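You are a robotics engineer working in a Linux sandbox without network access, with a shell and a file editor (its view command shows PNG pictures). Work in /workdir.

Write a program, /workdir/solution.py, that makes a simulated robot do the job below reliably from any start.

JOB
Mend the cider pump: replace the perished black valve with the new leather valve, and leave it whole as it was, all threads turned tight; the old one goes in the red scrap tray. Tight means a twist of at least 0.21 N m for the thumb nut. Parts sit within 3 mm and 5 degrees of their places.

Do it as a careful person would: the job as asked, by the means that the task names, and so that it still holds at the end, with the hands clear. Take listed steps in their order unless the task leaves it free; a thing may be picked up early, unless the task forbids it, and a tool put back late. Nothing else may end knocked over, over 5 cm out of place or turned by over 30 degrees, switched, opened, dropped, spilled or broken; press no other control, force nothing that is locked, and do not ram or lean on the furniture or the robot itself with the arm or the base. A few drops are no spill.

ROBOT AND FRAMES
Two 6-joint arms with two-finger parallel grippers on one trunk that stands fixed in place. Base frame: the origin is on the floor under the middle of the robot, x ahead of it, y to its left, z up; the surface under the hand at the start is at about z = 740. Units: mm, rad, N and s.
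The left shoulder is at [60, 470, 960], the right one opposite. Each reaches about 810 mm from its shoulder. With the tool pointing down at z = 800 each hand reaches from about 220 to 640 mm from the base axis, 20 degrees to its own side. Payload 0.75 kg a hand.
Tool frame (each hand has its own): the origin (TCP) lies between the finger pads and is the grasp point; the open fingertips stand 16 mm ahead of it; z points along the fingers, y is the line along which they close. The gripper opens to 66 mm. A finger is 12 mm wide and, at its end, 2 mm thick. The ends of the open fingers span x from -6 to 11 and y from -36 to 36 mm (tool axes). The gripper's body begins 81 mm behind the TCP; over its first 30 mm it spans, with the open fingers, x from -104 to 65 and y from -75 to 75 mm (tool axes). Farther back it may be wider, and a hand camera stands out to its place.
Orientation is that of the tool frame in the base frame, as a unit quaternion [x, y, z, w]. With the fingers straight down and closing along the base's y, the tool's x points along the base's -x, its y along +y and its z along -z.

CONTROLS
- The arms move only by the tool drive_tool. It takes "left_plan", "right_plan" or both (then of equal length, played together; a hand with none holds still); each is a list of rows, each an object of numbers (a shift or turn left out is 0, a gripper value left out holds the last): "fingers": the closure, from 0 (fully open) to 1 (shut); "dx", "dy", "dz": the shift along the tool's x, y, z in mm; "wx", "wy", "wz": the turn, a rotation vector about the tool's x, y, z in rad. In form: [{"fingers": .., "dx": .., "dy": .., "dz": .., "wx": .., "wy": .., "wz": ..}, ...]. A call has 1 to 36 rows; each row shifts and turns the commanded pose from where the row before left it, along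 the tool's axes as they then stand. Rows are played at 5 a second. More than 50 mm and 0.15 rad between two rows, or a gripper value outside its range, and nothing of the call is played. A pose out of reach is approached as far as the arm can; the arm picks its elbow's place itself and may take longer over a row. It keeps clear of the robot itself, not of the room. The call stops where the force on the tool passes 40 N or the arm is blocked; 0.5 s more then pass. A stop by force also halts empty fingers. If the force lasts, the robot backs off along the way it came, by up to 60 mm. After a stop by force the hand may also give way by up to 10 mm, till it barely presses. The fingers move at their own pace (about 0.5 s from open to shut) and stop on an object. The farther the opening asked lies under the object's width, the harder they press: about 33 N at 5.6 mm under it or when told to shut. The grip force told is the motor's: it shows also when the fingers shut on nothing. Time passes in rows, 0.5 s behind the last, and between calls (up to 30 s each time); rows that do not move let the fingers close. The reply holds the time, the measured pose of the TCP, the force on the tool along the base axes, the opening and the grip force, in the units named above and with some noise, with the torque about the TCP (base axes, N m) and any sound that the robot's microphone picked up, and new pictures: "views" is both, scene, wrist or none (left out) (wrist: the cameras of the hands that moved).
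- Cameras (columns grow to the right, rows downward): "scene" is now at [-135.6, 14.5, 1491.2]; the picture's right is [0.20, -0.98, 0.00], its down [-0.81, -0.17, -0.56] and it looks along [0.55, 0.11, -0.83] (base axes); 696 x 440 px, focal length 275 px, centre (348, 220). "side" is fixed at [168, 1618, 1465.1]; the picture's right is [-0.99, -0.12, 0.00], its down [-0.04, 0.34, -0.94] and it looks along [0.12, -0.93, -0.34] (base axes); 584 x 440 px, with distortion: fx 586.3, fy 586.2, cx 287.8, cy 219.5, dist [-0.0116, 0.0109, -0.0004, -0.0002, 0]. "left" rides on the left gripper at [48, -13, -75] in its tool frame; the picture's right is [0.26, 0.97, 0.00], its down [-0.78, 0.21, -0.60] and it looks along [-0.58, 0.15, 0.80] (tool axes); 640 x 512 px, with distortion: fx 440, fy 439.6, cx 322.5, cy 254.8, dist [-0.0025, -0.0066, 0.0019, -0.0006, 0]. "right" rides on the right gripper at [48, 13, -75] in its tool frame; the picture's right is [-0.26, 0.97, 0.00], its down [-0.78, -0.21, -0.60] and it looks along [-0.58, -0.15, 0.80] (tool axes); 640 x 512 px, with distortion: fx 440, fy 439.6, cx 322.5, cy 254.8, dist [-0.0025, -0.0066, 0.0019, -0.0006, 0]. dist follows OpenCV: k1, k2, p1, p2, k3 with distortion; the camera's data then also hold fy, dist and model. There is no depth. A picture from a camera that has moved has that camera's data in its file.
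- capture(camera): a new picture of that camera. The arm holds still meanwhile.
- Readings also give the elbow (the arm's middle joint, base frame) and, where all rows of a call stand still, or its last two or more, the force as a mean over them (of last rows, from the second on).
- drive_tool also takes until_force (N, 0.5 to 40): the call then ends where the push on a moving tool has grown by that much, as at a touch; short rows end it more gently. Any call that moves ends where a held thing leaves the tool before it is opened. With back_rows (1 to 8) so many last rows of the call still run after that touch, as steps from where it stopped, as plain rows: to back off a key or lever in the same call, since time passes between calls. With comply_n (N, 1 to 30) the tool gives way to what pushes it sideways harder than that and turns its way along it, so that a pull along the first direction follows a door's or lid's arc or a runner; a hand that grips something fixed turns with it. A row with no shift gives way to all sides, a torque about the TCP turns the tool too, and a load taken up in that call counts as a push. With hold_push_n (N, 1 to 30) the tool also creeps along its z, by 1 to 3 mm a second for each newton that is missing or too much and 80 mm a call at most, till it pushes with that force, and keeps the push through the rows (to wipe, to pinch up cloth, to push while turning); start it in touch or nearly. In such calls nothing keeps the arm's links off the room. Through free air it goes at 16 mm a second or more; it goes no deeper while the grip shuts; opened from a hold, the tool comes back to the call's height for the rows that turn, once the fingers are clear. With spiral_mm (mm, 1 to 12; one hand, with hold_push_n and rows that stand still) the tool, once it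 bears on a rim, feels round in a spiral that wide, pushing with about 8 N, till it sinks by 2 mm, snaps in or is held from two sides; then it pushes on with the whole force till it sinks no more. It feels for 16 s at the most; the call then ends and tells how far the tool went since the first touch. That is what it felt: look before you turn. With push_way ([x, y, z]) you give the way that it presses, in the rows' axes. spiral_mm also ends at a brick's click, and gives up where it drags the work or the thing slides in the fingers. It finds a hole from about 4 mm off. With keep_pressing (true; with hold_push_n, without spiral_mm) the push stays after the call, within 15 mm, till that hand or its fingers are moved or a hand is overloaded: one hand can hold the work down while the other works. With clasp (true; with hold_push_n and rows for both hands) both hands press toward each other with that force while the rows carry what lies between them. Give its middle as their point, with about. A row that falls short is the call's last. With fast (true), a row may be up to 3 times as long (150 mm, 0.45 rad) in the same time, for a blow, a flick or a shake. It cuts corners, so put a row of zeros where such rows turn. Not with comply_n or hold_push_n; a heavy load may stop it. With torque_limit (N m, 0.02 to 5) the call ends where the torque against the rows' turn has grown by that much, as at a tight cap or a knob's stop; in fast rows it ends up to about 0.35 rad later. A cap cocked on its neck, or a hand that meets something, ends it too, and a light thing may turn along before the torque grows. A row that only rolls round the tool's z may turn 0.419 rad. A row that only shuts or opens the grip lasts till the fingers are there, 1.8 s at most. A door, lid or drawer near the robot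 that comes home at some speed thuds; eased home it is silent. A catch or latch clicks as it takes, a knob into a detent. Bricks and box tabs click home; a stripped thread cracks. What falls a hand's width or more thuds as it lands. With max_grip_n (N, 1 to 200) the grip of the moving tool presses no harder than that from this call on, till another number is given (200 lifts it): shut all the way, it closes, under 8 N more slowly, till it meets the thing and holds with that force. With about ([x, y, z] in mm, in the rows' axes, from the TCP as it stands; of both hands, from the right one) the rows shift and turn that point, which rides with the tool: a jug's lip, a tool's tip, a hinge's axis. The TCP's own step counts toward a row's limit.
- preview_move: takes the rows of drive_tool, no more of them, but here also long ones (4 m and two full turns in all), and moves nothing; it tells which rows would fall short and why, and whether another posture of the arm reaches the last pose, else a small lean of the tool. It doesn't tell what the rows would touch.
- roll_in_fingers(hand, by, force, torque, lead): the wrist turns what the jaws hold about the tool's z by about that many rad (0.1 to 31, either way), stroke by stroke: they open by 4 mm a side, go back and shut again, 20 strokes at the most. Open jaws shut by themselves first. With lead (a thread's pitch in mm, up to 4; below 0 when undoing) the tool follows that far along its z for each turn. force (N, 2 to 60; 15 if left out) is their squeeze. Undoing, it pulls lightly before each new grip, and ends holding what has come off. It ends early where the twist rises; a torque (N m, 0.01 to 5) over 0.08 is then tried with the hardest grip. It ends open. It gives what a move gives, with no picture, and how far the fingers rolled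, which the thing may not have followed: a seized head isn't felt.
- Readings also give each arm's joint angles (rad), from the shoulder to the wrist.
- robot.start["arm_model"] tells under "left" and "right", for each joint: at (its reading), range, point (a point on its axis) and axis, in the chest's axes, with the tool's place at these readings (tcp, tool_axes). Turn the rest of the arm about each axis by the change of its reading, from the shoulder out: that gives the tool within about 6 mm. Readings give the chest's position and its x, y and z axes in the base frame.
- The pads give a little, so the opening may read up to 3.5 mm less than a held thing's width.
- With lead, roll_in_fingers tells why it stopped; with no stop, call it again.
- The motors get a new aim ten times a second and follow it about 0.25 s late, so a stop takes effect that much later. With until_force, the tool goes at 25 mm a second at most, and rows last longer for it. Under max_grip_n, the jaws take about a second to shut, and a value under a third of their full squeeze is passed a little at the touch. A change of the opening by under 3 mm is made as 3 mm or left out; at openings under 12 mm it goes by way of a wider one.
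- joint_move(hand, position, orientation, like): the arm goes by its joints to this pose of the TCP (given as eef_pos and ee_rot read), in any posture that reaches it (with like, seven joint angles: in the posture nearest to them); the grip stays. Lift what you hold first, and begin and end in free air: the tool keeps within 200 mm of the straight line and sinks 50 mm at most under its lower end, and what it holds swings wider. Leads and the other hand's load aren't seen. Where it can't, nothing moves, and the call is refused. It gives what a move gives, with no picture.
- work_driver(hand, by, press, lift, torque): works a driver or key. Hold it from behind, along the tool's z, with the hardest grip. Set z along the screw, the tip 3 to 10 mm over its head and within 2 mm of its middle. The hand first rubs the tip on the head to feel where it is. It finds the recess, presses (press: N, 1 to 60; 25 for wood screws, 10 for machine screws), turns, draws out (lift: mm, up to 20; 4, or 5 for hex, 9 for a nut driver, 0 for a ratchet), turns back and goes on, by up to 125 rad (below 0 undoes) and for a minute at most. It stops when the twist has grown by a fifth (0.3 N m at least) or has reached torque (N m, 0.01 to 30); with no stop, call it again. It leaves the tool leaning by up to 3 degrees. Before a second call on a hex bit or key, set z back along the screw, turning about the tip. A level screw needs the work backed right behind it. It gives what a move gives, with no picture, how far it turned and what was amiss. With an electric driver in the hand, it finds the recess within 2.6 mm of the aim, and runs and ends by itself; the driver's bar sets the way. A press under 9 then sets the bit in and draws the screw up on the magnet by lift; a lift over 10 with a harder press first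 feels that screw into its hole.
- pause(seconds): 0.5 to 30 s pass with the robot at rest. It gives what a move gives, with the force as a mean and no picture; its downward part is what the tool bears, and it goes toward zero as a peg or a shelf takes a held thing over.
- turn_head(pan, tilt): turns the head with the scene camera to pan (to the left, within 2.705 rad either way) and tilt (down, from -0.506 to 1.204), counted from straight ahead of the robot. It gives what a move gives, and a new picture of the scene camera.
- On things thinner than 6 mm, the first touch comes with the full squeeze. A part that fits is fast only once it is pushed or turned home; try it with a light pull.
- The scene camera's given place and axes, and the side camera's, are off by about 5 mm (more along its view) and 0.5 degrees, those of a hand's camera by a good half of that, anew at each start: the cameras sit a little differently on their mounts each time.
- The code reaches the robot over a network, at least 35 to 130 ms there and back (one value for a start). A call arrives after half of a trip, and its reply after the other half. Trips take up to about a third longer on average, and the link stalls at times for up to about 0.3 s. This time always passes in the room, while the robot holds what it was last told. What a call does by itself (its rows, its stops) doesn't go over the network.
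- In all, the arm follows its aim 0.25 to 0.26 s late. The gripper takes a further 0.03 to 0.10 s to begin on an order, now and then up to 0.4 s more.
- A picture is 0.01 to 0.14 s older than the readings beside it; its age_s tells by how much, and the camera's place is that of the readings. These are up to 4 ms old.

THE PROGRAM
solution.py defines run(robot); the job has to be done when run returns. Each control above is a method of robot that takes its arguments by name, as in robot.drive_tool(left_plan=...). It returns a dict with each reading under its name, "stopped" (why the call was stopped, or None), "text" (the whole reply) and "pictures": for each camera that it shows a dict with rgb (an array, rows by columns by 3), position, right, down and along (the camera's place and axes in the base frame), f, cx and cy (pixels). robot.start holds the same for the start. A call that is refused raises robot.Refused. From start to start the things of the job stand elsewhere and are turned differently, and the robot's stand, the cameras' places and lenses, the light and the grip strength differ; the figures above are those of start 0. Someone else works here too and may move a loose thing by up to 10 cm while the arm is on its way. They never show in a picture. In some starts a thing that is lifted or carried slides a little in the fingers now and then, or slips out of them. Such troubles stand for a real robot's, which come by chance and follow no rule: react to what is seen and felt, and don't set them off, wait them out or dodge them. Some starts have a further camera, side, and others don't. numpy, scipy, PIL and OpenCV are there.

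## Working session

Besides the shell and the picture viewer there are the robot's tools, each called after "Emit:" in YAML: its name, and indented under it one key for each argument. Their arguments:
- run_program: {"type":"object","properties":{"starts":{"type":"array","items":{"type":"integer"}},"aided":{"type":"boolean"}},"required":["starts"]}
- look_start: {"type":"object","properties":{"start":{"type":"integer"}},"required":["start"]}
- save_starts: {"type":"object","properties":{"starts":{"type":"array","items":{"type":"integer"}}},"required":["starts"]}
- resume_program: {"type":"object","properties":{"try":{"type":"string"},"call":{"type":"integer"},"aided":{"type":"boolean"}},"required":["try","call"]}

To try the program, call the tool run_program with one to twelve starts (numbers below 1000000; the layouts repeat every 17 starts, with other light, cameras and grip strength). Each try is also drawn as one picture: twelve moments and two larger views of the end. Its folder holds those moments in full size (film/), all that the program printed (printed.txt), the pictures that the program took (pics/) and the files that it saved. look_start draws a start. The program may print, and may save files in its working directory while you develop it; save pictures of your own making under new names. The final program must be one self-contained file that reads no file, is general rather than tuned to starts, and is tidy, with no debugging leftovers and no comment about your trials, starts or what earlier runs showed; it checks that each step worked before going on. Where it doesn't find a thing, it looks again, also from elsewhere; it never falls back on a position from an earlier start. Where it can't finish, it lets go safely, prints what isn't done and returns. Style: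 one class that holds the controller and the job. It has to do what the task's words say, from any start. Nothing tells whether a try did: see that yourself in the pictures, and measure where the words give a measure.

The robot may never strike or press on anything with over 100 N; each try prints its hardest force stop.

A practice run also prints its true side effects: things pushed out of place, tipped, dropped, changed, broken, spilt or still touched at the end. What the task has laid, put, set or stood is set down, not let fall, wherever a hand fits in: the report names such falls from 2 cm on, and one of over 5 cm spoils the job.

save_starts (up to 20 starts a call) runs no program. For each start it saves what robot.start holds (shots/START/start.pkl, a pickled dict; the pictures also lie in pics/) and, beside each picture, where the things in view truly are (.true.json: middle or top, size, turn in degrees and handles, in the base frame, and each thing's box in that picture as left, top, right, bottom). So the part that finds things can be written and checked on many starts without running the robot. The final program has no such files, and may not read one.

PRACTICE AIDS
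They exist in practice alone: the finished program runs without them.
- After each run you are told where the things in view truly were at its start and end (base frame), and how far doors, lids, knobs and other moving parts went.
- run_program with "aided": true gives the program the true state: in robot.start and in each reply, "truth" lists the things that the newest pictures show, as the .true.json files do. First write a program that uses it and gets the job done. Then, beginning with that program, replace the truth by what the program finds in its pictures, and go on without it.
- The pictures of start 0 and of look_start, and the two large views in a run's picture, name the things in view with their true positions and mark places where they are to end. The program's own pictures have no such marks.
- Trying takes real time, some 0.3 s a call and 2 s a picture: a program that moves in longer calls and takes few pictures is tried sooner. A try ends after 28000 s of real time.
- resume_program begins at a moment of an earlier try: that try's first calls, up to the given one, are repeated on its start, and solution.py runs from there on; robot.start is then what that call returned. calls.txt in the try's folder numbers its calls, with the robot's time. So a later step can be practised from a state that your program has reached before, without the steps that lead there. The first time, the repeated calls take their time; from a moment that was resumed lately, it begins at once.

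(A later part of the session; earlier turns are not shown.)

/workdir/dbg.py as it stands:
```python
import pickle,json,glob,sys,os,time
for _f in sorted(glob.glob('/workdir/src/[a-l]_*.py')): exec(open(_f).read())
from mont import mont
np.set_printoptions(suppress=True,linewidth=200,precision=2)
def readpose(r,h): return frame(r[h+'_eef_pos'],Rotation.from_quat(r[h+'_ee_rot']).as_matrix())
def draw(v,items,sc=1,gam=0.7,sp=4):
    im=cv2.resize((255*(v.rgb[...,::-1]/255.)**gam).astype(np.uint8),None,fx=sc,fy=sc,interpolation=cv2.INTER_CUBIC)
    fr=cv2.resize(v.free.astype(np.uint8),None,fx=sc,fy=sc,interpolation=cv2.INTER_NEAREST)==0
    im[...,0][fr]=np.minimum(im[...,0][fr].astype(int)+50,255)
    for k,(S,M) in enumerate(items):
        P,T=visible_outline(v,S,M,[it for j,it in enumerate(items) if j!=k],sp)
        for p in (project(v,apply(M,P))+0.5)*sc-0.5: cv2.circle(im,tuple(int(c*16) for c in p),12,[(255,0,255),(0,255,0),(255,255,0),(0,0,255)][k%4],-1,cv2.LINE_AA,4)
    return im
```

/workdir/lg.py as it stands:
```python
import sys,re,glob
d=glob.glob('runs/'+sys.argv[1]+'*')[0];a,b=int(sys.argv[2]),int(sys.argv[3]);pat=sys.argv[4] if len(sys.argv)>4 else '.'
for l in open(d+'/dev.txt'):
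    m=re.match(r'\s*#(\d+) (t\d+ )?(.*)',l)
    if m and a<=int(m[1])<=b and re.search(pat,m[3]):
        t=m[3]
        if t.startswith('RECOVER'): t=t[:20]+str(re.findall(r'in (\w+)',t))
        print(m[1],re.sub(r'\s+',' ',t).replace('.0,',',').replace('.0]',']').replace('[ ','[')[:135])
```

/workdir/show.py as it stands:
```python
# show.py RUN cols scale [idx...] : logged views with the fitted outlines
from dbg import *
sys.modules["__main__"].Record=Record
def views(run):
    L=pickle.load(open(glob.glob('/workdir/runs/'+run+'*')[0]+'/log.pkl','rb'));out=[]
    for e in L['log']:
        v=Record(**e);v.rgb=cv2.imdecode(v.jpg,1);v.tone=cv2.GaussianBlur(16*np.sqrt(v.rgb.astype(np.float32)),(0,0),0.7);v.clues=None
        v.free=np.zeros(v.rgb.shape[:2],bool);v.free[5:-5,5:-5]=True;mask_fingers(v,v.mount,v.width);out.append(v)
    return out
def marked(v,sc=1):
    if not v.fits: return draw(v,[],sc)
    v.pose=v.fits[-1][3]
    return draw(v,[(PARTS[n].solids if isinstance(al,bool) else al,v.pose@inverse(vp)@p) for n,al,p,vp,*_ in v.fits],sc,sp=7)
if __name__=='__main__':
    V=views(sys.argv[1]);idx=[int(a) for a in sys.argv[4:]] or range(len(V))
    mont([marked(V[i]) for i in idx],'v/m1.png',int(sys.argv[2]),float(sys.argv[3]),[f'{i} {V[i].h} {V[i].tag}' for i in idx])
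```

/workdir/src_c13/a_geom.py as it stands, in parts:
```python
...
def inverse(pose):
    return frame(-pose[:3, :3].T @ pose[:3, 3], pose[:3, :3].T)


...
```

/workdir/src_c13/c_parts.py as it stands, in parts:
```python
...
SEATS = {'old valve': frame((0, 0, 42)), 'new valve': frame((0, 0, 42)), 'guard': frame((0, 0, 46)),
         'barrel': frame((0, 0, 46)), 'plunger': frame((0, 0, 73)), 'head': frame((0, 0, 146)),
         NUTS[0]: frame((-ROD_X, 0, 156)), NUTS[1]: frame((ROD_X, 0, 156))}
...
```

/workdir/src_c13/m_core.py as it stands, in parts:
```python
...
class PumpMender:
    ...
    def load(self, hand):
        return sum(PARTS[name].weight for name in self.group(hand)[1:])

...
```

```bash
cd /workdir && python3 lg.py 044_start210 700 1010 "gate|slide to (14|-2|42)|rise|release|RECOVER|take|STEP|guard|barrel (ok|BAD)" | cut -c1-130
```

```text
701 v105 barrel BAD q0.16 c0.03 n148 d [15.8 -0.1 13.6] tilt 0.5 
701 v105 barrel BAD q0.53 c0.73 n146 d [-57.3 -48. -12.3] tilt 3.3 
703 v106 barrel ok q0.68 c0.56 n112 d [220.6 -85.4 729.8] tilt 0.8 
705 v107 barrel ok q0.72 c0.56 n145 d [0.4 0.3 8.3] tilt 0.2 
711 v109 barrel ok q0.73 c0.57 n142 d [-0.3 0.4 0.2] tilt 0.4 
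711 take barrel right lean 0.90 merit 1.04 to [285. 0. 740.]
714 v110 barrel ok q0.77 c0.86 n201 d [5.9 -1.6 2.2] tilt 2.1 
717 v111 barrel ok q0.73 c0.84 n222 d [-3.2 1.3 0.6] tilt 0.7 
724 v112 barrel ok q0.90 c0.90 n229 d [0.7 1.4 -0.8] tilt 0.5 
726 v113 barrel ok q0.96 c0.85 n220 d [-1.6 -2. -4. ] tilt 2.3 
732 release barrel tilt 0.00
736 v114 barrel ok q0.77 c0.85 n201 d [0.3 -0.1 0.6] tilt 0.7 
736 take barrel left lean 0.90 merit 1.03 to [404. 70.7 786. ]
741 v115 barrel ok q0.98 c0.83 n198 d [-2.4 -0.4 0.2] tilt 0.2 
743 v116 barrel ok q0.94 c0.82 n226 d [-0.2 -0. 0.2] tilt 0.1 
751 v117 barrel ok q0.96 c0.83 n80 d [0.1 -0.3 -0.1] tilt 0.4 
755 v118 barrel ok q0.96 c0.87 n81 d [-0.1 0.1 0.7] tilt 0.2 
757 v119 barrel ok q0.78 c0.82 n188 d [0.7 -1.1 0.1] tilt 0.8 
761 v120 barrel ok q0.75 c0.83 n130 d [-0.1 0.4 -0.1] tilt 0.6 
761 gate barrel (32, 23, 14, 'guard')
772 slide to 14 x4: 27.8 aside [0.3 1.1 0.8] [-1.2 2.5] F [-3.5, 2.4, 3.5]
775 slide to 42 x3: 41.3 aside [-0. 0. -0.4] [1.4 -0.4] F [-1.3, 1.7, -5.2]
776 v121 barrel ok q0.88 c0.83 n121 d [1.6 2.3 -3.1] tilt 1.9 
780 v122 barrel ok q0.72 c0.81 n188 d [-2. -0.6 1.6] tilt 1.1 
792 slide to 14 x5: 26.1 aside [-0.8 1.1 2.3] [-1.8 3.8] F [-6, 5, 5.9]
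794 slide to 42 x2: 42.4 aside [0.6 0.6 3. ] [-1.4 0.2] F [4.9, -4.8, -8.9]
796 v123 barrel ok q0.84 c0.87 n189 d [-0.9 2. 1.1] tilt 1.1 
799 v124 barrel ok q0.70 c0.82 n139 d [0.1 -0.2 0.2] tilt 1.0 
812 slide to 14 x5: 27.4 aside [0.6 0.5 4. ] [-2.4 2.8] F [-6.3, 3.9, 6.4]
817 slide to 42 x5: 41.9 aside [0.1 -0.9 2.4] [-0.1 -0.2] F [0.8, -1.3, -10.4]
818 v125 barrel ok q0.84 c0.84 n140 d [0.4 1.9 -0.3] tilt 3.0 
821 v126 barrel ok q0.73 c0.79 n193 d [-0.7 -0.3 0.5] tilt 2.4 
832 slide to 14 x4: 27.3 aside [0.6 0.7 7. ] [-2.2 5.7] F [-3.9, 1.9, 4]
837 slide to 42 x5: 41.8 aside [-0.3 0.5 7.1] [-0.3 1.4] F [-4, 2.1, -4.8]
839 v127 barrel ok q0.83 c0.84 n188 d [-0.8 3.2 -0.3] tilt 1.5 
842 v128 barrel ok q0.69 c0.80 n140 d [0.3 -0.5 0.3] tilt 1.6 
855 slide to 14 x4: 26.9 aside [-0.6 1.1 8.6] [-3. 3.4] F [-4.8, 2.4, 5.8]
859 slide to 42 x4: 41.7 aside [-1. -0.2 7.7] [-0. 0.1] F [4, -2.5, -10.2]
861 v129 barrel ok q0.84 c0.84 n129 d [1.4 2.6 -1.8] tilt 4.2 
864 v130 barrel ok q0.81 c0.81 n170 d [-1.5 -0.4 1.1] tilt 3.5 
876 slide to 14 x4: 26.1 aside [0.3 0.1 13. ] [-0.2 4.6] F [-5.9, 3.6, 6.3]
879 slide to 42 x3: 41.4 aside [-0.2 -0.7 12. ] [0.6 1. ] F [-4.3, 2.9, -5]
880 v131 barrel ok q0.80 c0.86 n189 d [-0. 4. -0.6] tilt 0.4 
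884 v132 barrel BAD q0.43 c0.86 n127 d [0.1 -1.4 0.4] tilt 0.3 
895 slide to 14 x4: 23.8 aside [0.6 0.1 12.7] [0. 5.1] F [-2.8, 1.1, 4.8]
897 slide to 42 x2: 41.6 aside [-0.5 -0.1 12.6] [0.9 -1.2] F [4.2, -3.2, -8.7]
898 v133 barrel ok q0.91 c0.87 n127 d [2.5 3.3 -0.2] tilt 6.1 
902 v134 barrel ok q0.76 c0.79 n175 d [-1.9 -0.1 1.2] tilt 5.7 
904 slide to 42 x2: 39.0 aside [-1.8 -0.4 12. ] [-0.6 -1.2] F [5.3, -3.7, -5.2]
904 RECOVER None ['n.py"['pass_gate', 'pass_gate']
910 v135 barrel ok q0.93 c0.87 n95 d [-0.5 0.3 0.8] tilt 0.8 
916 release barrel tilt 0.00
920 v136 barrel ok q0.95 c0.89 n93 d [0.2 1.6 0.8] tilt 0.1 
925 v138 barrel ok q0.88 c0.87 n141 d [1.5 0.2 -2.6] tilt 0.1 
925 take barrel left lean 0.90 merit 1.04 to [404.1 70.7 786. ]
929 v139 barrel ok q0.95 c0.84 n202 d [-1.1 0. 2.5] tilt 0.3 
932 v140 barrel ok q0.93 c0.84 n228 d [-0.2 -1.1 0.6] tilt 0.4 
942 v141 barrel ok q0.96 c0.88 n229 d [-0. -0.5 0.2] tilt 0.9 
945 v142 barrel ok q0.98 c0.89 n229 d [-0. -0.1 0. ] tilt 0.0 
947 v143 barrel ok q0.87 c0.82 n177 d [0.2 0.3 -0.7] tilt 1.3 
951 v144 barrel ok q0.64 c0.82 n121 d [0.1 -0.4 0.1] tilt 1.1 
951 gate barrel (32, 23, 14, 'guard')
961 slide to 14 x4: 26.0 aside [0.7 1.4 0.4] [-1.3 4.2] F [-4, 2.3, 5.5]
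964 slide to 42 x3: 41.6 aside [0.2 0.5 -1. ] [0.8 0.1] F [3.2, -3.3, -10.6]
965 v145 barrel ok q0.88 c0.86 n114 d [2. 5.3 -1.9] tilt 4.4 
969 v146 barrel ok q0.71 c0.77 n182 d [-2.1 -0.7 1.6] tilt 4.0 
981 slide to 14 x5: 25.7 aside [-0.3 0.2 3.5] [-1.5 4.5] F [-3.4, 1.9, 4.4]
984 slide to 42 x3: 42.7 aside [-0.9 0.3 3.7] [-0.2 0.7] F [5.4, -3.5, -8.2]
985 v147 barrel ok q0.88 c0.82 n185 d [0.4 3.3 0.1] tilt 1.6 
989 v148 barrel ok q0.71 c0.84 n126 d [0.1 -0.2 0.1] tilt 1.8 
1000 slide to 14 x4: 26.1 aside [0.2 0.7 1.9] [-2.2 6.7] F [4.5, -3.8, 0.9]
1005 slide to 42 x5: 41.3 aside [0.6 0.3 3.4] [0. -0.2] F [-1.2, 0.1, -6.1]
1006 v149 barrel ok q0.83 c0.85 n118 d [1.9 3.4 -1. ] tilt 3.5 
1010 v150 barrel ok q0.73 c0.80 n190 d [-1.9 -0.7 1.6] tilt 3.0 
```

```bash
cd /workdir && for r in runs/04[24]*; do echo -n "$r: "; awk '/STEP 9 /{f=1} /STEP 10 /{f=0} f' $r/dev.txt | grep -E "slide to (14|-2) " | sed -E 's/.*slide to (-?[0-9]+) x[0-9]+: (-?[0-9.]+) .*/\1:\2/' | tr '\n' ' '; awk '/STEP 9 /{f=1} /STEP 10 /{f=0} f' $r/dev.txt | grep -E "take barrel" | head -1 | sed -E 's/.*take barrel/ /' | cut -c1-18; echo; done | grep -v "^$"
```

```text
runs/042_start10: 14:14.9 -2:0.9   left lean 1.15 m
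runs/042_start11: 14:12.7 -2:0.1   left lean 0.90 m
runs/042_start15: 14:14.0 -2:6.8 -2:7.0 -2:7.0 -2:7.4 -2:7.3 -2:7.1 -2:6.9 14:14.8 -2:6.5 -2:6.9 -2:7.2 -2:6.9 -2:7.2 -2:0.6   left lean 0.90 m
runs/042_start18: 14:10.8 -2:0.1   left lean 1.15 m
runs/042_start2: 14:12.6 -2:-0.2   left lean 0.90 m
runs/042_start20: 14:14.3 -2:6.8 -2:6.4 -2:-0.2   right lean 0.90 
runs/042_start22: 14:13.9 -2:1.7   left lean 0.90 m
runs/042_start24: 14:13.5 -2:0.6   left lean 0.90 m
runs/042_start25: 14:13.2 -2:8.0 -2:-0.1   left lean 0.90 m
runs/042_start26: 14:13.0 -2:0.6   left lean 0.90 m
runs/042_start30: 14:13.1 -2:0.2   right lean 1.15 
runs/042_start33: 
runs/044_start200: 14:13.1 -2:-0.2   right lean 1.15 
runs/044_start201: 14:13.0 -2:0.9   left lean 0.90 m
runs/044_start202: 14:13.8 -2:-0.3   left lean 0.90 m
runs/044_start203: 14:14.9 -2:-0.6   right lean 1.15 
runs/044_start204: 
runs/044_start205: 14:12.8 -2:-0.6   left lean 1.15 m
runs/044_start206: 14:14.8 -2:0.1   left lean 0.90 m
runs/044_start207: 14:14.2 -2:-0.2   right lean 0.90 
runs/044_start208: 14:12.3 -2:-0.2   left lean 0.90 m
runs/044_start209: 14:14.3 -2:7.0 -2:1.3   left lean 0.90 m
runs/044_start210: 14:13.7 -2:5.8 -2:8.0 -2:5.4 -2:6.3 -2:5.0 -2:8.1 -2:5.5 14:27.8 14:26.1 14:27.4 14:27.3 14:26.9 14:26.1 14:23.8 14:26.0 14:25.7 14:26.1 14:25.4 14:26.4 14:22.9 14:10.2 -2:5.1 -2:3.7 -2:6.4 -2:-0.2   left lean 1.15 m
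runs/044_start211: 14:13.8 -2:-0.7   left lean 0.90 m
```

```bash
cd /workdir && awk '/STEP 9 /{f=1} /STEP 10 /{f=0} f' runs/042_start15/dev.txt | grep -E "gate|slide to (14|-2|42)|settle|rise|release|RECOVER|take|barrel (ok|BAD)" | sed -E 's/ +/ /g' | cut -c1-170 | head -70
```

```text
 #526 t872 v82 barrel ok q0.96 c0.88 n144 d [0.8 0.2 0.4] tilt 0.5 err [ 2.8 -1.8 1.5] true [279.0, 442.0, 790.0] yaw -113 tilt 0
 #526 t872 take barrel left lean 0.90 merit 1.00 to [427.8 104.7 786. ]
 #530 t880 v83 barrel ok q0.91 c0.75 n194 d [-1.6 2.5 -0.6] tilt 0.2 err [1.8 0.6 0.9] true [279.0, 442.0, 790.0] yaw -113 tilt 0
 #532 t883 settle x1 [-0.1 0.7 -0.5] [ 0.4 -0.4 0. ]
 #533 t883 v84 barrel ok q0.91 c0.81 n226 d [-0.2 0.5 0.5] tilt 0.4 err [1.7 0.9 1.4] true [279.0, 442.0, 790.0] yaw -113 tilt 0
 #535 t886 settle x1 [-0.3 -0.8 -0.4] [ 0.4 -0.3 0.3]
 #542 t893 v85 barrel ok q0.99 c0.87 n88 d [-0.4 0.3 -0.3] tilt 0.7 err [2.3 1.2 1.3] true [278.0, 441.0, 813.0] yaw -112 tilt 0
 #545 t900 v86 barrel ok q0.99 c0.93 n86 d [ 0.1 -0.3 -0.7] tilt 0.8 err [-0.3 -1.1 -0.4] true [423.0, 108.0, 878.0] yaw -117 tilt 1
 #547 t905 v87 barrel ok q0.87 c0.71 n191 d [ 0.8 0.9 -0.2] tilt 1.4 err [-0.3 1. -0.6] true [425.0, 107.0, 878.0] yaw -117 tilt 1
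 #550 t912 v88 barrel ok q0.96 c0.76 n130 d [ 0.1 -1. 0.4] tilt 1.1 err [ 0.2 -0.5 -0.3] true [425.0, 107.0, 878.0] yaw -117 tilt 1
 #550 t912 gate barrel (32, 23, 14, 'guard')
 #557 t920 settle x6 [-0.3 1.5 0.2] [-0.2 -1. 0.7]
 #562 t925 slide to 14 x5: 14.0 aside [-0.4 -1.2 0.7] [0.1 0.6] F [-7.3, 4.8, -3.2]
 #563 t925 v89 barrel ok q0.99 c0.66 n129 d [ 0.1 0. -0.1] tilt 1.5 err [ 0.5 -0.2 -0.1] true [422.0, 106.0, 850.0] yaw -118 tilt 2
 #563 t925 rise 14.6
 #563 t925 gate barrel (11, 3.5, -2, 'foot')
 #569 t932 settle x6 [ 0.7 0.5 -2.2] [-0.6 -0.5 3.2]
 #574 t937 slide to -2 x5: 6.8 aside [ 0.9 -0.1 0.3] [-4.6 3.5] F [5.7, -1.3, 2.6]
 #578 t941 v90 barrel ok q0.95 c0.70 n130 d [ 0.8 1.1 -0.5] tilt 1.2 err [ 0.8 -0.6 -0.6] true [425.0, 107.0, 858.0] yaw -118 tilt 1
 #581 t947 v91 barrel ok q0.81 c0.66 n192 d [-1.1 -0.1 0.7] tilt 0.4 err [-0.5 -0.1 -0.5] true [426.0, 106.0, 861.0] yaw -118 tilt 1
 #585 t952 settle x2 [-0.4 0.3 -0.7] [-0.1 -0.2 1.3]
 #590 t957 slide to -2 x5: 7.0 aside [ 0.9 0.4 -0.2] [-5.1 4.2] F [4.0, -1.7, 1.3]
 #593 t960 v92 barrel ok q0.96 c0.63 n190 d [ 0.1 1.5 -0. ] tilt 0.5 err [-0.6 0.7 -0.6] true [424.0, 107.0, 857.0] yaw -117 tilt 1
 #596 t966 v93 barrel ok q0.91 c0.65 n132 d [ 0. -0.5 0.2] tilt 0.4 err [-0.6 -0.3 0.4] true [425.0, 107.0, 859.0] yaw -118 tilt 1
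 #603 t974 settle x6 [-2. 1.7 -2.4] [-0.6 -0.6 2.4]
 #609 t981 slide to -2 x6: 7.0 aside [0.9 0.4 0.1] [-4.7 3.5] F [7.1, -0.5, 1.4]
 #612 t983 v94 barrel ok q0.89 c0.61 n134 d [0.3 0.9 0.4] tilt 0.6 err [ 0.2 0. -0.1] true [423.0, 107.0, 857.0] yaw -117 tilt 1
 #615 t990 v95 barrel ok q0.86 c0.66 n195 d [-0.5 0. -0. ] tilt 0.4 err [ 0. -0.6 0.2] true [424.0, 107.0, 860.0] yaw -117 tilt 1
 #624 t1000 settle x6 [-2.9 1.8 -2.6] [-0.5 0.4 4.2]
 #629 t1005 slide to -2 x5: 7.4 aside [0.8 0.3 0.3] [-5.6 3.2] F [-6.3, 3.1, 4.7]
 #632 t1007 v96 barrel ok q0.96 c0.62 n193 d [-0.2 1.7 -0.1] tilt 0.9 err [-0.2 0.2 0. ] true [424.0, 107.0, 856.0] yaw -117 tilt 1
 #635 t1014 v97 barrel ok q0.92 c0.69 n134 d [ 0. -0.5 0.2] tilt 0.6 err [0. 0.2 0.4] true [425.0, 106.0, 859.0] yaw -117 tilt 1
 #643 t1023 settle x6 [-0.9 0.7 1.6] [-0.6 -0.5 1.9]
 #647 t1027 slide to -2 x4: 7.3 aside [1.2 0.4 0.1] [-5.1 3.9] F [6.3, -1.8, 2.1]
 #650 t1029 v98 barrel ok q0.94 c0.67 n132 d [ 0.9 1.2 -1.1] tilt 1.7 err [ 1.5 0.2 -0.9] true [425.0, 107.0, 857.0] yaw -117 tilt 1
 #653 t1036 v99 barrel ok q0.94 c0.64 n193 d [-0.7 -0. 0.7] tilt 1.1 err [-0.2 -0.3 -0.2] true [426.0, 108.0, 859.0] yaw -117 tilt 1
 #663 t1047 settle x6 [-1.3 1. -3.2] [ 0.1 -0. 2.2]
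 #669 t1053 slide to -2 x6: 7.1 aside [1.1 0. 0.6] [-3.4 3.2] F [-5.7, 2.1, 3.5]
 #673 t1058 v100 barrel ok q0.90 c0.61 n191 d [ 0.1 1.5 -0.3] tilt 1.5 err [0.2 0.2 0.2] true [423.0, 107.0, 858.0] yaw -117 tilt 1
 #676 t1064 v101 barrel ok q0.79 c0.74 n174 d [ 0. -0.1 0.1] tilt 1.1 err [-0.3 -0.4 -0.6] true [425.0, 107.0, 861.0] yaw -117 tilt 1
 #687 t1076 settle x6 [-1.9 1.1 -2.1] [-0.6 -0.3 2.1]
 #693 t1082 slide to -2 x6: 6.9 aside [0.5 0.3 0.4] [-4.6 2.8] F [-5.3, 1.9, 2.5]
 #696 t1084 v102 barrel ok q0.94 c0.72 n176 d [0.2 1. 0.9] tilt 1.4 err [-0.4 -0.2 0.2] true [426.0, 106.0, 858.0] yaw -117 tilt 1
 #699 t1090 v103 barrel ok q0.79 c0.63 n192 d [-0.1 -0.3 -0.1] tilt 0.9 err [ 0.3 -0.6 0.2] true [427.0, 106.0, 861.0] yaw -117 tilt 1
 #701 t1093 slide to 42 x2: 43.0 aside [ 0.3 -0.4 0.4] [-1.9 1.2] F [1.6, -0.4, -9.6]
 #701 t1093 RECOVER None ['n.py", line 1959, in pass_gate', 'n.py", line 1602, in pass_gate']
 #706 t1109 v104 barrel ok q0.98 c0.87 n92 d [-0.3 0.5 -0.7] tilt 0.4 err [2.3 0.8 0.5] true [310.0, 439.0, 822.0] yaw -118 tilt 1
 #707 t1111 settle x0 [-0.9 0.5 -0.6] [-0.1 0.2 0.1]
 #717 t1121 v105 barrel ok q0.96 c0.91 n221 d [-0. 1.4 1.1] tilt 0.2 err [2. 1. 1.1] true [309.0, 441.0, 790.0] yaw -118 tilt 0
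 #721 t1128 v107 barrel ok q0.96 c0.87 n140 d [ 1.3 -3.2 -0.3] tilt 0.4 err [ 2.8 -2. 0.9] true [309.0, 441.0, 790.0] yaw -118 tilt 0
 #721 t1128 take barrel left lean 0.90 merit 1.03 to [427.6 104.2 786. ]
 #724 t1135 v108 barrel ok q0.91 c0.77 n195 d [-1.4 2.7 -0.4] tilt 0.1 err [1.8 0.6 0.5] true [309.0, 441.0, 790.0] yaw -118 tilt 0
 #726 t1138 settle x1 [-0.6 0.9 0.4] [ 0. -0.2 0.1]
 #727 t1138 v109 barrel ok q0.91 c0.85 n226 d [ 0.2 0.5 -0.1] tilt 0.4 err [2.1 0.9 0.4] true [309.0, 441.0, 790.0] yaw -118 tilt 0
 #729 t1141 settle x1 [-0.1 0.5 -0.4] [ 0.8 -0.9 0.6]
 #734 t1146 v110 barrel ok q0.99 c0.85 n85 d [-0.5 -0.4 -0.1] tilt 0.0 err [ 1.7 0.9 -0.4] true [310.0, 440.0, 813.0] yaw -118 tilt 0
 #737 t1153 v111 barrel ok q0.99 c0.93 n85 d [ 0. 0.1 -0. ] tilt 0.1 err [-0.8 0.1 0.4] true [424.0, 106.0, 879.0] yaw -121 tilt 0
 #739 t1158 v112 barrel ok q0.89 c0.70 n188 d [0.3 0.4 0. ] tilt 0.5 err [-0.5 -0.5 -0.7] true [425.0, 106.0, 880.0] yaw -122 tilt 0
 #742 t1165 v113 barrel ok q0.94 c0.73 n139 d [ 0.1 -0.3 0.1] tilt 0.4 err [-0. -0.1 -0.6] true [425.0, 105.0, 880.0] yaw -122 tilt 0
 #742 t1165 gate barrel (32, 23, 14, 'guard')
 #749 t1173 settle x6 [ 0. 0.4 -1.6] [-0.7 0.3 2.9]
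 #755 t1179 slide to 14 x6: 14.8 aside [-0.9 -0.6 0.7] [-0.8 0.2] F [0.1, -0.3, -5.9]
 #756 t1179 v114 barrel ok q0.95 c0.55 n135 d [-0.2 -0.3 1. ] tilt 0.8 err [-1.2 -0.4 0.8] true [423.0, 106.0, 851.0] yaw -122 tilt 1
 #756 t1179 rise 16.2
 #756 t1179 gate barrel (11, 3.5, -2, 'foot')
 #766 t1190 settle x6 [0.1 0.4 0.3] [-0.9 0.1 3.5]
 #770 t1194 slide to -2 x4: 6.5 aside [0.3 0. 0.3] [-4.3 2.8] F [-6.2, 3.3, 5.2]
 #776 t1201 v115 barrel ok q0.92 c0.74 n140 d [0.1 0.9 0.6] tilt 0.9 err [-0.9 -0.2 -0.4] true [425.0, 107.0, 860.0] yaw -122 tilt 1
 #779 t1207 v116 barrel ok q0.86 c0.64 n191 d [-0. 0. -0.3] tilt 0.8 err [ 0.2 -0.3 -0.4] true [425.0, 107.0, 862.0] yaw -123 tilt 1
 #787 t1216 settle x6 [ 0.1 0.5 -0.1] [-0.4 -0.1 2.3]
```

```bash
cd /workdir && cat > t66.py <<'E'
from show import *
import gc
for d in sorted(glob.glob('runs/042_*')):
    L=pickle.load(open(d+'/log.pkl','rb'));last={}
    for e in L['log']:
        T={o['name']:o for o in e['truth'] or [] if 'centre' in o}
        F=T.get('cider pump foot')
        if F:
            for n in('valve guard','new leather valve','copper barrel','pump head','pump plunger'):
                if n in T: last[n]=(e['tag'],np.round(np.array(T[n]['centre'])-F['centre'],1).tolist(),T[n]['tilt'])
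    print(d[5:],{k.split()[-1]:v for k,v in last.items() if k.split()[-1] in('guard','valve','barrel')});del L;gc.collect()
E
python3 t66.py
```

```text
042_start10 {'valve': ('#914', [-1.0, 0.0, -31.0], 0), 'barrel': ('#914', [1.0, -1.0, 14.0], 0), 'guard': ('#526', [-1.0, 1.0, -23.0], 0)}
042_start11 {'valve': ('#924', [-1.0, 1.0, -31.0], 0), 'barrel': ('#924', [1.0, -1.0, 14.0], 0), 'guard': ('#515', [1.0, 0.0, -23.0], 0)}
042_start15 {'valve': ('#1430', [1.0, -1.0, -31.0], 0), 'barrel': ('#1430', [0.0, 0.0, 14.0], 0), 'guard': ('#862', [3.0, 0.0, -23.0], 0)}
042_start18 {'valve': ('#1875', [-1.0, 0.0, -31.0], 0), 'barrel': ('#1875', [-1.0, 0.0, 14.0], 0), 'guard': ('#892', [0.0, 0.0, -23.0], 0)}
042_start2 {'valve': ('#944', [0.0, 2.0, -31.0], 0), 'barrel': ('#944', [-1.0, 0.0, 14.0], 0), 'guard': ('#525', [-1.0, 2.0, -23.0], 0)}
042_start20 {'valve': ('#1024', [0.0, 1.0, -31.0], 0), 'barrel': ('#1024', [1.0, 0.0, 14.0], 0), 'guard': ('#600', [0.0, 1.0, -23.0], 0)}
042_start22 {'valve': ('#1016', [-1.0, -1.0, -31.0], 0), 'barrel': ('#1016', [-1.0, 0.0, 14.0], 0), 'guard': ('#553', [2.0, -1.0, -23.0], 0)}
042_start24 {'valve': ('#1048', [-2.0, 0.0, -31.0], 0), 'barrel': ('#1048', [0.0, -1.0, 14.0], 0), 'guard': ('#526', [0.0, -2.0, -23.0], 0)}
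042_start25 {'valve': ('#838', [1.0, 2.0, -31.0], 0), 'barrel': ('#838', [0.0, 0.0, 14.0], 0), 'guard': ('#683', [0.0, -1.0, -23.0], 0)}
042_start26 {'valve': ('#928', [0.0, -1.0, -31.0], 0), 'barrel': ('#928', [-1.0, -1.0, 14.0], 0), 'guard': ('#535', [0.0, 1.0, -23.0], 0)}
042_start30 {'valve': ('#1009', [0.0, -1.0, -31.0], 0), 'barrel': ('#1009', [0.0, 0.0, 14.0], 0), 'guard': ('#520', [-1.0, 0.0, -23.0], 0)}
042_start33 {'valve': ('#348', [142.0, 321.0, -69.0], 0), 'barrel': ('#348', [-18.0, -365.0, -55.0], 90), 'guard': ('#344', [-1.0, 1.0, -23.0], 0)}
```

```bash
cd /workdir && cat > t67.py <<'E'
from show import *
L=pickle.load(open(glob.glob('runs/'+sys.argv[1]+'*')[0]+'/log.pkl','rb'))
a,b=int(sys.argv[2]),int(sys.argv[3]);name=sys.argv[4] if len(sys.argv)>4 else 'barrel'
views_=[(int(e['tag'][1:]),e) for e in L['log']]
last=None
for c in L['calls']:
    if a<=c['n']<=b and c['held']==[name]:
        e=[e for n,e in views_ if n<=c['n']][-1]
        # part in hand as believed at next view
        e=[e for n,e in views_ if n>=c['n']][0]
        k=[k for k in L['calls'] if k['n']<=int(e['tag'][1:]) and k['h']==c['h']][-1]
        place=inverse(k['tool'])@e['world'][name]
        P=c['tool']@place;S=e['world']['foot']@SEATS[name]
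        print(c['n'],'bottom',P[:3,3]-S[:3,3],'tilt',np.degrees(P[:2,2]),'dq',(1000*(c['q']-last['q'])).round() if last else '','aim-q',(1000*(c['aim']-c['q'])).round(),'F',c['F'])
        last=c
E
python3 t67.py 042_start15 557 612 | cut -c1-200; python3 t67.py 044_start210 548 614 | cut -c1-200
```

```text
557 bottom [-0.27 -1.48 31.84] tilt [ 1.   -0.21] dq  aim-q [  1. -24.   6.   8.  -6. -19.] F [-3.8  2.9 -5.8]
558 bottom [ 2.75 -2.12 31.73] tilt [-0.02  0.13] dq [ -1.  -1.   4.   7. -10. -21.] aim-q [  2. -23.  24.  13. -15.  -9.] F [ 3.7 -1.8 -3.4]
559 bottom [ 1.54 -0.77 27.44] tilt [ 0.15 -0.03] dq [ -0.   0.  15.   8. -13.  -7.] aim-q [  2. -25.  21.  16. -11. -19.] F [ 4.4 -2.  -5.1]
560 bottom [-0.46 -0.55 22.25] tilt [ 1.1  -0.31] dq [ 0. 13. -3.  0.  3.  8.] aim-q [  1.  -9.   5.   9.  -6. -10.] F [-8.   4.3 -3.4]
561 bottom [-1.04 -0.58 16.63] tilt [ 0.98 -0.36] dq [  0.  14.  -3.   0.   3. -18.] aim-q [  1. -11.   5.   9.  -7. -14.] F [-7.9  3.3 -3.5]
562 bottom [-0.72 -0.55 14.  ] tilt [ 1.23 -0.43] dq [-1.  7. -2.  2. -1.  0.] aim-q [  2.  -9.   5.   7. -11. -11.] F [-7.3  4.8 -3.2]
564 bottom [ 1.01 -1.17 12.44] tilt [ 0.24 -0.14] dq [  0.   6.  -2.   1.   0. -25.] aim-q [  1.  -8.   4.  -0.  -3. -13.] F [-5.4  2.5 -3.3]
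565 bottom [ 1.04 -0.29 12.57] tilt [ 0.27 -0.48] dq [  0.   1.  -5. -10.   4.   8.] aim-q [  1. -25.   7.   7.  -7. -10.] F [-3.3  1.4 -6.7]
566 bottom [ 1.   -0.31 13.28] tilt [ 0.41 -0.49] dq [-1.  1. -4. -2.  4.  4.] aim-q [  2. -25.   6.  10.  -8.  -7.] F [-4.7  2.2 -6.8]
567 bottom [ 1.49 -0.29 11.85] tilt [ 0.09 -0.43] dq [ -0.   3.   0.   1.  -1. -11.] aim-q [ 2. -6.  2.  7. -2. -7.] F [-5.9  3.1 -1.9]
568 bottom [ 1.5  -0.98 13.8 ] tilt [ 0.6  -0.46] dq [ 0.  0. -7. -2.  5. 17.] aim-q [  1. -24.  10.  11.  -9. -12.] F [-4.6  2.9 -5.7]
569 bottom [-0.26 -0.37 13.78] tilt [ 0.33 -0.54] dq [  0.   2.  -4. -10.  14. -10.] aim-q [  1. -26.   6.   6.  -6. -16.] F [-4.1  2.1 -7. ]
570 bottom [ 3.22 -0.43  9.83] tilt [ 0.14 -0.43] dq [ -0.  -3.  23.  25. -40.  -5.] aim-q [  2. -45.  20.  14. -11. -11.] F [ 9.1 -4.3 -9. ]
571 bottom [ 3.88 -1.36  8.48] tilt [-0.31  0.08] dq [ -0.  -2.  14.  19. -14. -22.] aim-q [  1. -22.  19.  11. -10.  -9.] F [ 4.3 -1.3 -4.1]
572 bottom [ 3.82 -1.16  7.75] tilt [-0.09  0.13] dq [-2.  4. -3. -0.  5.  0.] aim-q [ 3. -1.  5.  1. -1. -2.] F [-6.2  2.3  0.9]
573 bottom [ 4.43 -2.18  7.87] tilt [0.61 0.26] dq [ -2.   8. -11.   1.   8.  14.] aim-q [  3.   1.  13.   8. -13. -12.] F [-7.9  4.5  3.3]
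574 bottom [ 5.03 -3.35  7.42] tilt [-0.07  0.96] dq [ -1.  -2.  12.  19.  -7. -30.] aim-q [  2. -18.  26.   1. -16. -10.] F [ 5.7 -1.3  2.6]
575 bottom [ 1.16 -0.87 16.78] tilt [0.21 0.53] dq [  0. -24.   3. -23.  16.  29.] aim-q [  1. -42.  -1.  -1.   2.   3.] F [ 1.2 -2.8 -9.3]
576 bottom [ 2.   -1.27 21.9 ] tilt [0.46 0.51] dq [ 0. -8. -5. -5.  2. 22.] aim-q [  1. -44.   7.   2.  -8.  -2.] F [ 2.  -1.  -9.4]
582 bottom [ 4.71 -0.06 19.77] tilt [-0.59 -0.04] dq [ -1.  -7.  20.  19. -26. -33.] aim-q [  2. -22.  26.  22. -11. -23.] F [ 4.1 -1.7 -5.3]
583 bottom [ 0.7  -0.19 12.7 ] tilt [ 0.45 -0.05] dq [-1. 19. -4.  3. 13. -6.] aim-q [  2.  -9.   5.  13.  -3. -15.] F [-7.4  3.4 -3.1]
584 bottom [ 0.71 -0.42 11.19] tilt [ 0.69 -0.18] dq [ 0.  6. -5. -2.  2.  4.] aim-q [  1.  -9.   7.  11.  -8. -15.] F [-5.9  3.4 -3.8]
585 bottom [ 0.43 -0.26 11.68] tilt [ 0.19 -0.06] dq [ -1.   1.  -4.  -5.  10. -14.] aim-q [  2. -25.   5.   6.  -5. -14.] F [-5.   2.  -6.5]
586 bottom [ 4.58 -0.71  9.97] tilt [-0.55  0.09] dq [ -0.  -1.   9.  14. -24. -13.] aim-q [  1. -23.  22.  18.  -9. -12.] F [ 5.2 -2.4 -5.2]
587 bottom [ 2.11 -1.48  7.31] tilt [0.44 0.11] dq [ 0. 10. -6.  2.  9.  9.] aim-q [  1.  -6.   7.   8.  -2. -10.] F [-6.9  4.5 -1. ]
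588 bottom [ 3.28 -2.65  7.  ] tilt [0.31 0.33] dq [-1.  6. -8.  1.  5. -5.] aim-q [  2.  -3.   9.   1. -11.  -5.] F [-7.2  3.8  1.5]
589 bottom [ 4.9  -3.85  7.1 ] tilt [-0.04  0.67] dq [  1.  -3.   8.  14. -13. -10.] aim-q [  0. -21.  27.   8. -13. -21.] F [ 5.3 -2.1 -0.1]
590 bottom [ 5.1  -4.19  6.99] tilt [-0.41  0.93] dq [  0.  -3.   8.  10.  -6. -14.] aim-q [  1. -17.  26.  -3. -13. -13.] F [ 4.  -1.7  1.3]
591 bottom [ 0.89 -0.52 16.46] tilt [0.15 0.17] dq [ -0. -26.   1. -31.  17.  42.] aim-q [  1. -42.   1.   3.   2.  -6.] F [  0.3  -1.5 -10.1]
592 bottom [ 1.14 -0.37 20.46] tilt [0.24 0.01] dq [  0.  -5.  -8. -11.   8.  16.] aim-q [  1. -46.  10.  10.  -5. -11.] F [  1.7  -0.6 -10.3]
597 bottom [ 0.44 -0.13 12.26] tilt [ 0.92 -0.64] dq [ 0. 22. -6.  7.  1. -7.] aim-q [  1. -10.   5.  13.  -6. -10.] F [-6.7  2.9 -2.9]
598 bottom [ 1.27  0.01 13.58] tilt [ 0.21 -0.59] dq [ -1.   1.  -9. -11.  12. -11.] aim-q [  2. -25.  11.  11.  -5. -23.] F [-4.6  0.5 -5.8]
599 bottom [ 1.04  0.03 10.61] tilt [-0.12 -0.54] dq [  0.   7.  -1.   0.   2. -16.] aim-q [  1.  -7.   2.  11.   2. -10.] F [-7.1  3.2 -2.9]
600 bottom [ 0.94 -1.57 12.95] tilt [ 0.06 -0.26] dq [ 0.  1. -8.  0.  9.  4.] aim-q [  1. -25.  10.  10.  -5. -14.] F [-3.6  0.7 -6.6]
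601 bottom [ 0.56  0.02 12.88] tilt [ 0.5  -0.86] dq [  0.  -1.  -4. -12.   0.  20.] aim-q [  1. -23.   5.  10.  -6. -10.] F [-4.1  2.7 -6.2]
602 bottom [ 0.19 -0.3  11.13] tilt [ 0.25 -0.67] dq [ -0.   6.  -2.   1.   6. -15.] aim-q [  2.  -8.   4.  11.  -3. -13.] F [-7.3  3.3 -3.5]
603 bottom [ 1.28 -1.35 13.39] tilt [ 0.59 -0.65] dq [ 0. -0. -7. -0.  1. 16.] aim-q [  1. -24.   9.  12.  -7. -13.] F [-2.   2.2 -4.9]
604 bottom [ 3.24 -1.02 10.12] tilt [ 0.47 -0.43] dq [ -1.  -5.  24.  25. -32. -11.] aim-q [  2. -46.  24.  14. -11. -16.] F [ 8.2 -4.5 -9.1]
605 bottom [ 4.5  -1.58  9.6 ] tilt [-0.26 -0.13] dq [  1.  -3.  10.  11. -11. -20.] aim-q [  0. -21.  23.  18.  -7. -14.] F [ 3.2 -1.4 -4.1]
606 bottom [ 4.26 -2.09  7.01] tilt [-0.44  0.37] dq [ -1.  -0.  17.  23. -13. -23.] aim-q [  2. -24.  21.   9.  -8. -11.] F [ 5.1 -1.3 -3.6]
607 bottom [ 4.53 -2.29  7.  ] tilt [-0.75  0.57] dq [ -1.   0.   1.   3.   1. -11.] aim-q [  2. -24.  24.   9.  -7. -11.] F [ 5.2 -1.6 -4.9]
608 bottom [ 3.9  -2.53  7.3 ] tilt [-0.24  0.61] dq [-1.  5. -9. -5. 12.  9.] aim-q [ 2.  1. 11.  3. -4. -6.] F [-6.4  3.2  2.2]
609 bottom [ 3.96 -3.22  6.98] tilt [-0.39  0.93] dq [  0.  -2.   9.  13.  -7. -11.] aim-q [  1. -18.  27.   8. -15. -16.] F [ 7.1 -0.5  1.4]
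610 bottom [ 0.28 -0.51 17.28] tilt [0.31 0.33] dq [ -0. -25.  -1. -28.  17.  45.] aim-q [  1. -41.   2.   5.   1. -11.] F [ -0.1  -1.4 -10.2]
611 bottom [ 0.75 -0.32 20.45] tilt [0.32 0.18] dq [ 0. -6. -4. -8.  3. 13.] aim-q [  1. -44.   6.   8.   1. -11.] F [ 1.8 -0.7 -9.9]
548 bottom [ 0.32 -0.58 33.29] tilt [-0.36  0.28] dq  aim-q [ -3. -18.  -2.  10.   1. -14.] F [-3.   2.2 -4.6]
549 bottom [-0.35 -1.26 34.  ] tilt [-0.18  0.53] dq [ 0. -1.  1.  3.  3.  2.] aim-q [ -4. -17.  -5.   4.   1.  -3.] F [-2.9  2.  -4.2]
550 bottom [-0.92 -1.03 31.39] tilt [-0.06  0.36] dq [-0.  6. -0. -1.  2. -2.] aim-q [ -3.  -5.  -4.   8.   2. -16.] F [-2.5  2.1 -2.2]
551 bottom [-0.19 -1.27 25.57] tilt [0.31 0.42] dq [ -1.  16.  -2.  19.   4. -15.] aim-q [ -3.  -8.  -2.   7.  -1. -14.] F [-3.   1.9 -1.8]
552 bottom [-0.4  -0.73 20.06] tilt [0.49 0.26] dq [ -1.  13.   0.  10.   4. -13.] aim-q [ -3.  -6.  -4.   8.  -0. -12.] F [-2.5  2.  -2.6]
553 bottom [-1.5  -0.39 13.68] tilt [0.66 0.13] dq [ -2.  16.  -1.   1.  11. -12.] aim-q [ -2.  -7.  -3.  19.   3. -26.] F [-4.8  2.6 -1.9]
555 bottom [-0.67 -0.04  8.61] tilt [ 0.35 -0.05] dq [ -0.  14.  -0.  11.   5. -25.] aim-q [ -4. -10.  -4.   8.  -1. -10.] F [-3.7  3.6 -1.3]
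556 bottom [ 0.05 -0.47  9.45] tilt [-0.04 -0.02] dq [ 1. -1. -1.  2.  0. -7.] aim-q [ -5. -39.  -3.   5.   4. -10.] F [ 2.4 -1.4 -9.8]
557 bottom [ 1.06 -0.44  6.63] tilt [0.4  0.26] dq [-3. 10. -1. 14.  5. -5.] aim-q [ -2.  -5.  -3.   9.  -1. -16.] F [-4.3  3.1  0.3]
558 bottom [ 1.13 -1.09  6.4 ] tilt [0.39 0.74] dq [-4.  5. -1.  0. 14. -5.] aim-q [ -0.  -0.  -3.   6.  -0. -24.] F [-4.8  3.9  1.1]
559 bottom [ 1.18 -1.78  6.24] tilt [0.53 1.2 ] dq [-3.  4. -1.  2. 11. -2.] aim-q [ -1.   4.  -3.   4.   1. -29.] F [-3.5  4.   2. ]
560 bottom [ 1.46 -2.16  6.07] tilt [0.95 1.66] dq [-4.  4. -1.  3.  9.  4.] aim-q [ -1.   5.  -0.  -7.  -7. -31.] F [-3.   3.6  4.8]
561 bottom [-0.46  0.08 14.73] tilt [0.41 0.83] dq [ -3. -29.  -1. -64. -11.  43.] aim-q [ -2. -39.  -3.   8.  -3. -16.] F [  2.3  -1.  -10.2]
562 bottom [-0.28  0.02 20.1 ] tilt [-0.21  0.83] dq [ -1. -13.  -0. -18.  -0.   7.] aim-q [ -3. -38.  -4.   4.   4. -16.] F [ 2.  -1.7 -9.7]
563 bottom [-0.7  -1.17 21.1 ] tilt [0.13 1.16] dq [ 0.  0. -1.  2.  3.  6.] aim-q [ -4. -22.  -3.  11.   0. -15.] F [-1.6  0.3 -5.6]
568 bottom [-0.62 -1.07 19.63] tilt [-0.03 -0.43] dq [-7.  9. -2. -9. -3. 26.] aim-q [-10.   1.  -3.   5.   5. -10.] F [ 0.1  1.4 -2.2]
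569 bottom [-1.19  0.19 14.97] tilt [ 0.37 -0.68] dq [-1.  9.  1.  4.  0. -3.] aim-q [ -3.  -4.  -5.  12.  -6. -16.] F [-2.1  2.2 -2.5]
570 bottom [-0.31  0.73 14.66] tilt [-0.1  -0.91] dq [ 0. -0. -0. -1. -3. -8.] aim-q [ -4. -21.  -4.   7.  -1.  -9.] F [ 0.9 -0.7 -6.8]
571 bottom [ 0.36  0.5  11.46] tilt [ 0.29 -0.71] dq [-0. 10. -0. 18.  2. -9.] aim-q [-4. -8. -4.  2.  1. -7.] F [-3.8  3.  -1.8]
572 bottom [ 0.34  0.39 11.45] tilt [ 0.38 -0.7 ] dq [ 1. -0.  0.  2. -1.  1.] aim-q [ -5. -22.  -4.  -3.   5. -10.] F [-2.8  0.7 -5.6]
573 bottom [ 0.35  0.18 11.66] tilt [ 0.44 -0.63] dq [-1.  0. -1. -2.  2.  2.] aim-q [ -4. -22.  -3.  -1.   2. -11.] F [-1.4  0.7 -4.5]
574 bottom [ 0.53  0.19 11.85] tilt [ 0.38 -0.7 ] dq [ 1. -1. -0.  0. -3.  0.] aim-q [ -5. -20.  -4.  -5.   6.  -9.] F [-1.3  1.2 -5.6]
575 bottom [-1.25  1.   11.01] tilt [ 0.5  -1.03] dq [  0.  -1.   1. -13.  -1.   8.] aim-q [ -5. -20.  -5.   5.   5. -17.] F [-1.9  1.2 -5.7]
576 bottom [-0.72  0.67 11.34] tilt [ 0.28 -0.94] dq [-1.  1. -1.  0.  3. -4.] aim-q [ -4. -22.  -3.  14.   1. -16.] F [-0.1 -0.5 -5.4]
577 bottom [ 0.78  0.28 11.95] tilt [ 0.11 -0.85] dq [ 0.  0. -2.  6. -2. -4.] aim-q [ -4. -21.  -2.   5.   5. -14.] F [-0.8 -0.1 -6.7]
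578 bottom [0.29 0.24 9.54] tilt [ 0.41 -0.81] dq [ 0.  6.  1.  8.  1. -3.] aim-q [-5. -1. -5.  6.  2. -7.] F [-4.1  3.6  0. ]
579 bottom [ 0.77 -1.57  9.12] tilt [ 0.27 -0.46] dq [  1.   6.  -3.   8.   7. -10.] aim-q [ -5.  -1.  -1.   6.  -3. -12.] F [-4.4  2.7  2.8]
580 bottom [ 1.76 -3.45  8.65] tilt [ 0.34 -0.27] dq [-0.  7. -9. -3.  4.  4.] aim-q [ -4.   1.   5.   1.  -0. -33.] F [-3.6  3.2  2.6]
581 bottom [ 1.76 -4.21  8.51] tilt [0.6 0.4] dq [-11.  10. -10. -25.  27.  12.] aim-q [ -9.   3.   8.  -6.   1. -29.] F [-2.5  0.2  3.5]
582 bottom [ 0.41 -0.71 15.29] tilt [ 0.41 -0.47] dq [ -8. -22.  -6. -75.  -2.  53.] aim-q [ -9. -45.   3.  -3.   5.  -9.] F [  2.9  -2.5 -11.3]
583 bottom [-0.79 -0.01 19.45] tilt [ 0.26 -0.78] dq [  0. -13.  -1. -26.  -4.  21.] aim-q [ -4. -42.  -3.  -2.  -5.  -4.] F [  1.5  -0.3 -11.3]
584 bottom [-1.03  0.27 21.24] tilt [ 0.1  -0.46] dq [ -6.  -1.  -2. -16.  16.   3.] aim-q [-10. -20.  -1.  11.   9. -19.] F [-1.4  0.  -7.2]
589 bottom [-1.3   2.33 13.84] tilt [ 0.62 -0.14] dq [ -0.  13.   0.  17.  19. -49.] aim-q [ -4.  -5.  -4.   4.   7. -15.] F [-4.4  2.6 -2.4]
590 bottom [-1.33  2.19 11.79] tilt [ 0.07 -0.29] dq [ -0.   6.  -2.  -5.   5. -13.] aim-q [ -4.  -5.  -2.   9.   7. -17.] F [-3.2  1.1 -0.8]
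591 bottom [-1.63  2.34  8.36] tilt [ 0.42 -0.3 ] dq [ 0.  8.  0.  9.  1. -5.] aim-q [ -4.  -2.  -4.  10.   2. -15.] F [-2.1  2.3 -1.7]
592 bottom [-0.91  1.91  5.79] tilt [ 0.48 -0.07] dq [ -1.   9.  -1.  13.   5. -12.] aim-q [ -3.  -1.  -3.   5.   6. -22.] F [-3.7  4.4  0.2]
593 bottom [-0.46  0.21  5.86] tilt [0.32 0.4 ] dq [  1.   4.  -1.  12.   7. -12.] aim-q [ -5.   1.  -3.  -8.   5. -20.] F [-4.2  3.   1.9]
594 bottom [-0.03 -1.18  5.36] tilt [0.57 0.6 ] dq [ 1.  5. -5.  3.  2.  3.] aim-q [ -5.   3.   1.  -7.   1. -29.] F [-5.2  3.6  3.7]
595 bottom [ 0.12 -1.74  5.4 ] tilt [0.51 0.66] dq [ -2.   4.  -6. -12.   7.   5.] aim-q [ -2.   5.   5.  -8.  -6. -35.] F [-4.9  3.4  6.1]
596 bottom [-2.2   1.19 11.17] tilt [ 0.51 -0.49] dq [ -0. -23.  -3. -56. -14.  49.] aim-q [ -4. -47.  -1.  -5.  -4.  -6.] F [  0.4   0.6 -10.6]
597 bottom [-1.96  0.56 20.38] tilt [ 0.2 -0.4] dq [  1. -23.  -1. -19.  -5.  24.] aim-q [ -5. -39.  -3.  -7.  -3.  -4.] F [  1.9  -2.3 -11.2]
601 bottom [ 0.18  2.25 14.63] tilt [ 0.08 -0.93] dq [-12.  32.  -5.  40.  19. -11.] aim-q [ -6.  -8.  -0.  17.   4. -21.] F [-4.6  3.7 -2.6]
602 bottom [ 0.1   2.53 11.23] tilt [ 0.24 -0.99] dq [-0.  8.  0.  7.  1. -8.] aim-q [ -4.  -5.  -4.   9.  10. -19.] F [-4.8  3.3 -1.6]
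603 bottom [ 0.34  1.14 13.04] tilt [ 0.58 -0.85] dq [ 1. -1. -6. -6. -0. 15.] aim-q [ -5. -20.   3.  19.   5. -26.] F [-1.   0.5 -5.6]
604 bottom [ 0.05  1.29 12.54] tilt [ 0.33 -0.97] dq [ -1.   2.  -2. -10.   4.  -1.] aim-q [ -3. -22.  -1.   6.   1. -19.] F [-0.1  1.4 -6.2]
605 bottom [-0.23  1.64 12.22] tilt [ 0.04 -1.22] dq [ 1. -2.  1. -3. -3. -3.] aim-q [ -6. -19.  -5.   4.   7. -17.] F [-2.7  1.6 -5.2]
606 bottom [-0.05  1.48 12.43] tilt [-0.01 -1.18] dq [-0.  0. -1. -1.  1. -0.] aim-q [ -4. -21.  -3.   8.   3. -19.] F [-2.2  1.1 -5.8]
607 bottom [ 0.08  1.29 12.53] tilt [-0.09 -1.11] dq [ 0. -0.  1.  3.  0. -3.] aim-q [ -5. -20.  -4.   3.   4. -15.] F [-2.2  1.1 -5. ]
608 bottom [1.24 0.06 8.07] tilt [ 0.03 -0.81] dq [ -1.  16.  -5.  15.   7. -16.] aim-q [ -3.  -9.   1.   5.  -3. -12.] F [-2.8  1.1 -0.9]
609 bottom [ 1.24 -0.6   7.42] tilt [-0.8  -0.71] dq [  1.   3.   1.   3.   6. -22.] aim-q [-5.  2. -5. -4. -1. -2.] F [-3.9  1.8  1.5]
610 bottom [ 1.41 -2.99  6.99] tilt [-1.03  0.3 ] dq [ -4.  12.  -5.   6.  25. -18.] aim-q [-12.   2.   2.   1.   0.  -4.] F [-5.8  2.3  3.2]
611 bottom [ 1.51 -4.2   6.94] tilt [-1.   0.5] dq [ -2.   6.  -8. -10.   8.   5.] aim-q [-13.   4.   7.  -4.  -6.   2.] F [-3.4  1.4  4.2]
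612 bottom [-1.02  0.87 14.12] tilt [ 0.08 -0.26] dq [ -9. -26.   1. -55.  -4.  65.] aim-q [-11. -40.  -4.  -3.   8.  -8.] F [  0.5  -1.8 -10.1]
613 bottom [ 0.55  0.49 20.74] tilt [-0.28 -0.05] dq [ -1. -14.  -2.  -8.  -2.  11.] aim-q [ -3. -42.  -2.  -5.  -8.   3.] F [  2.5  -2.3 -10.9]
```

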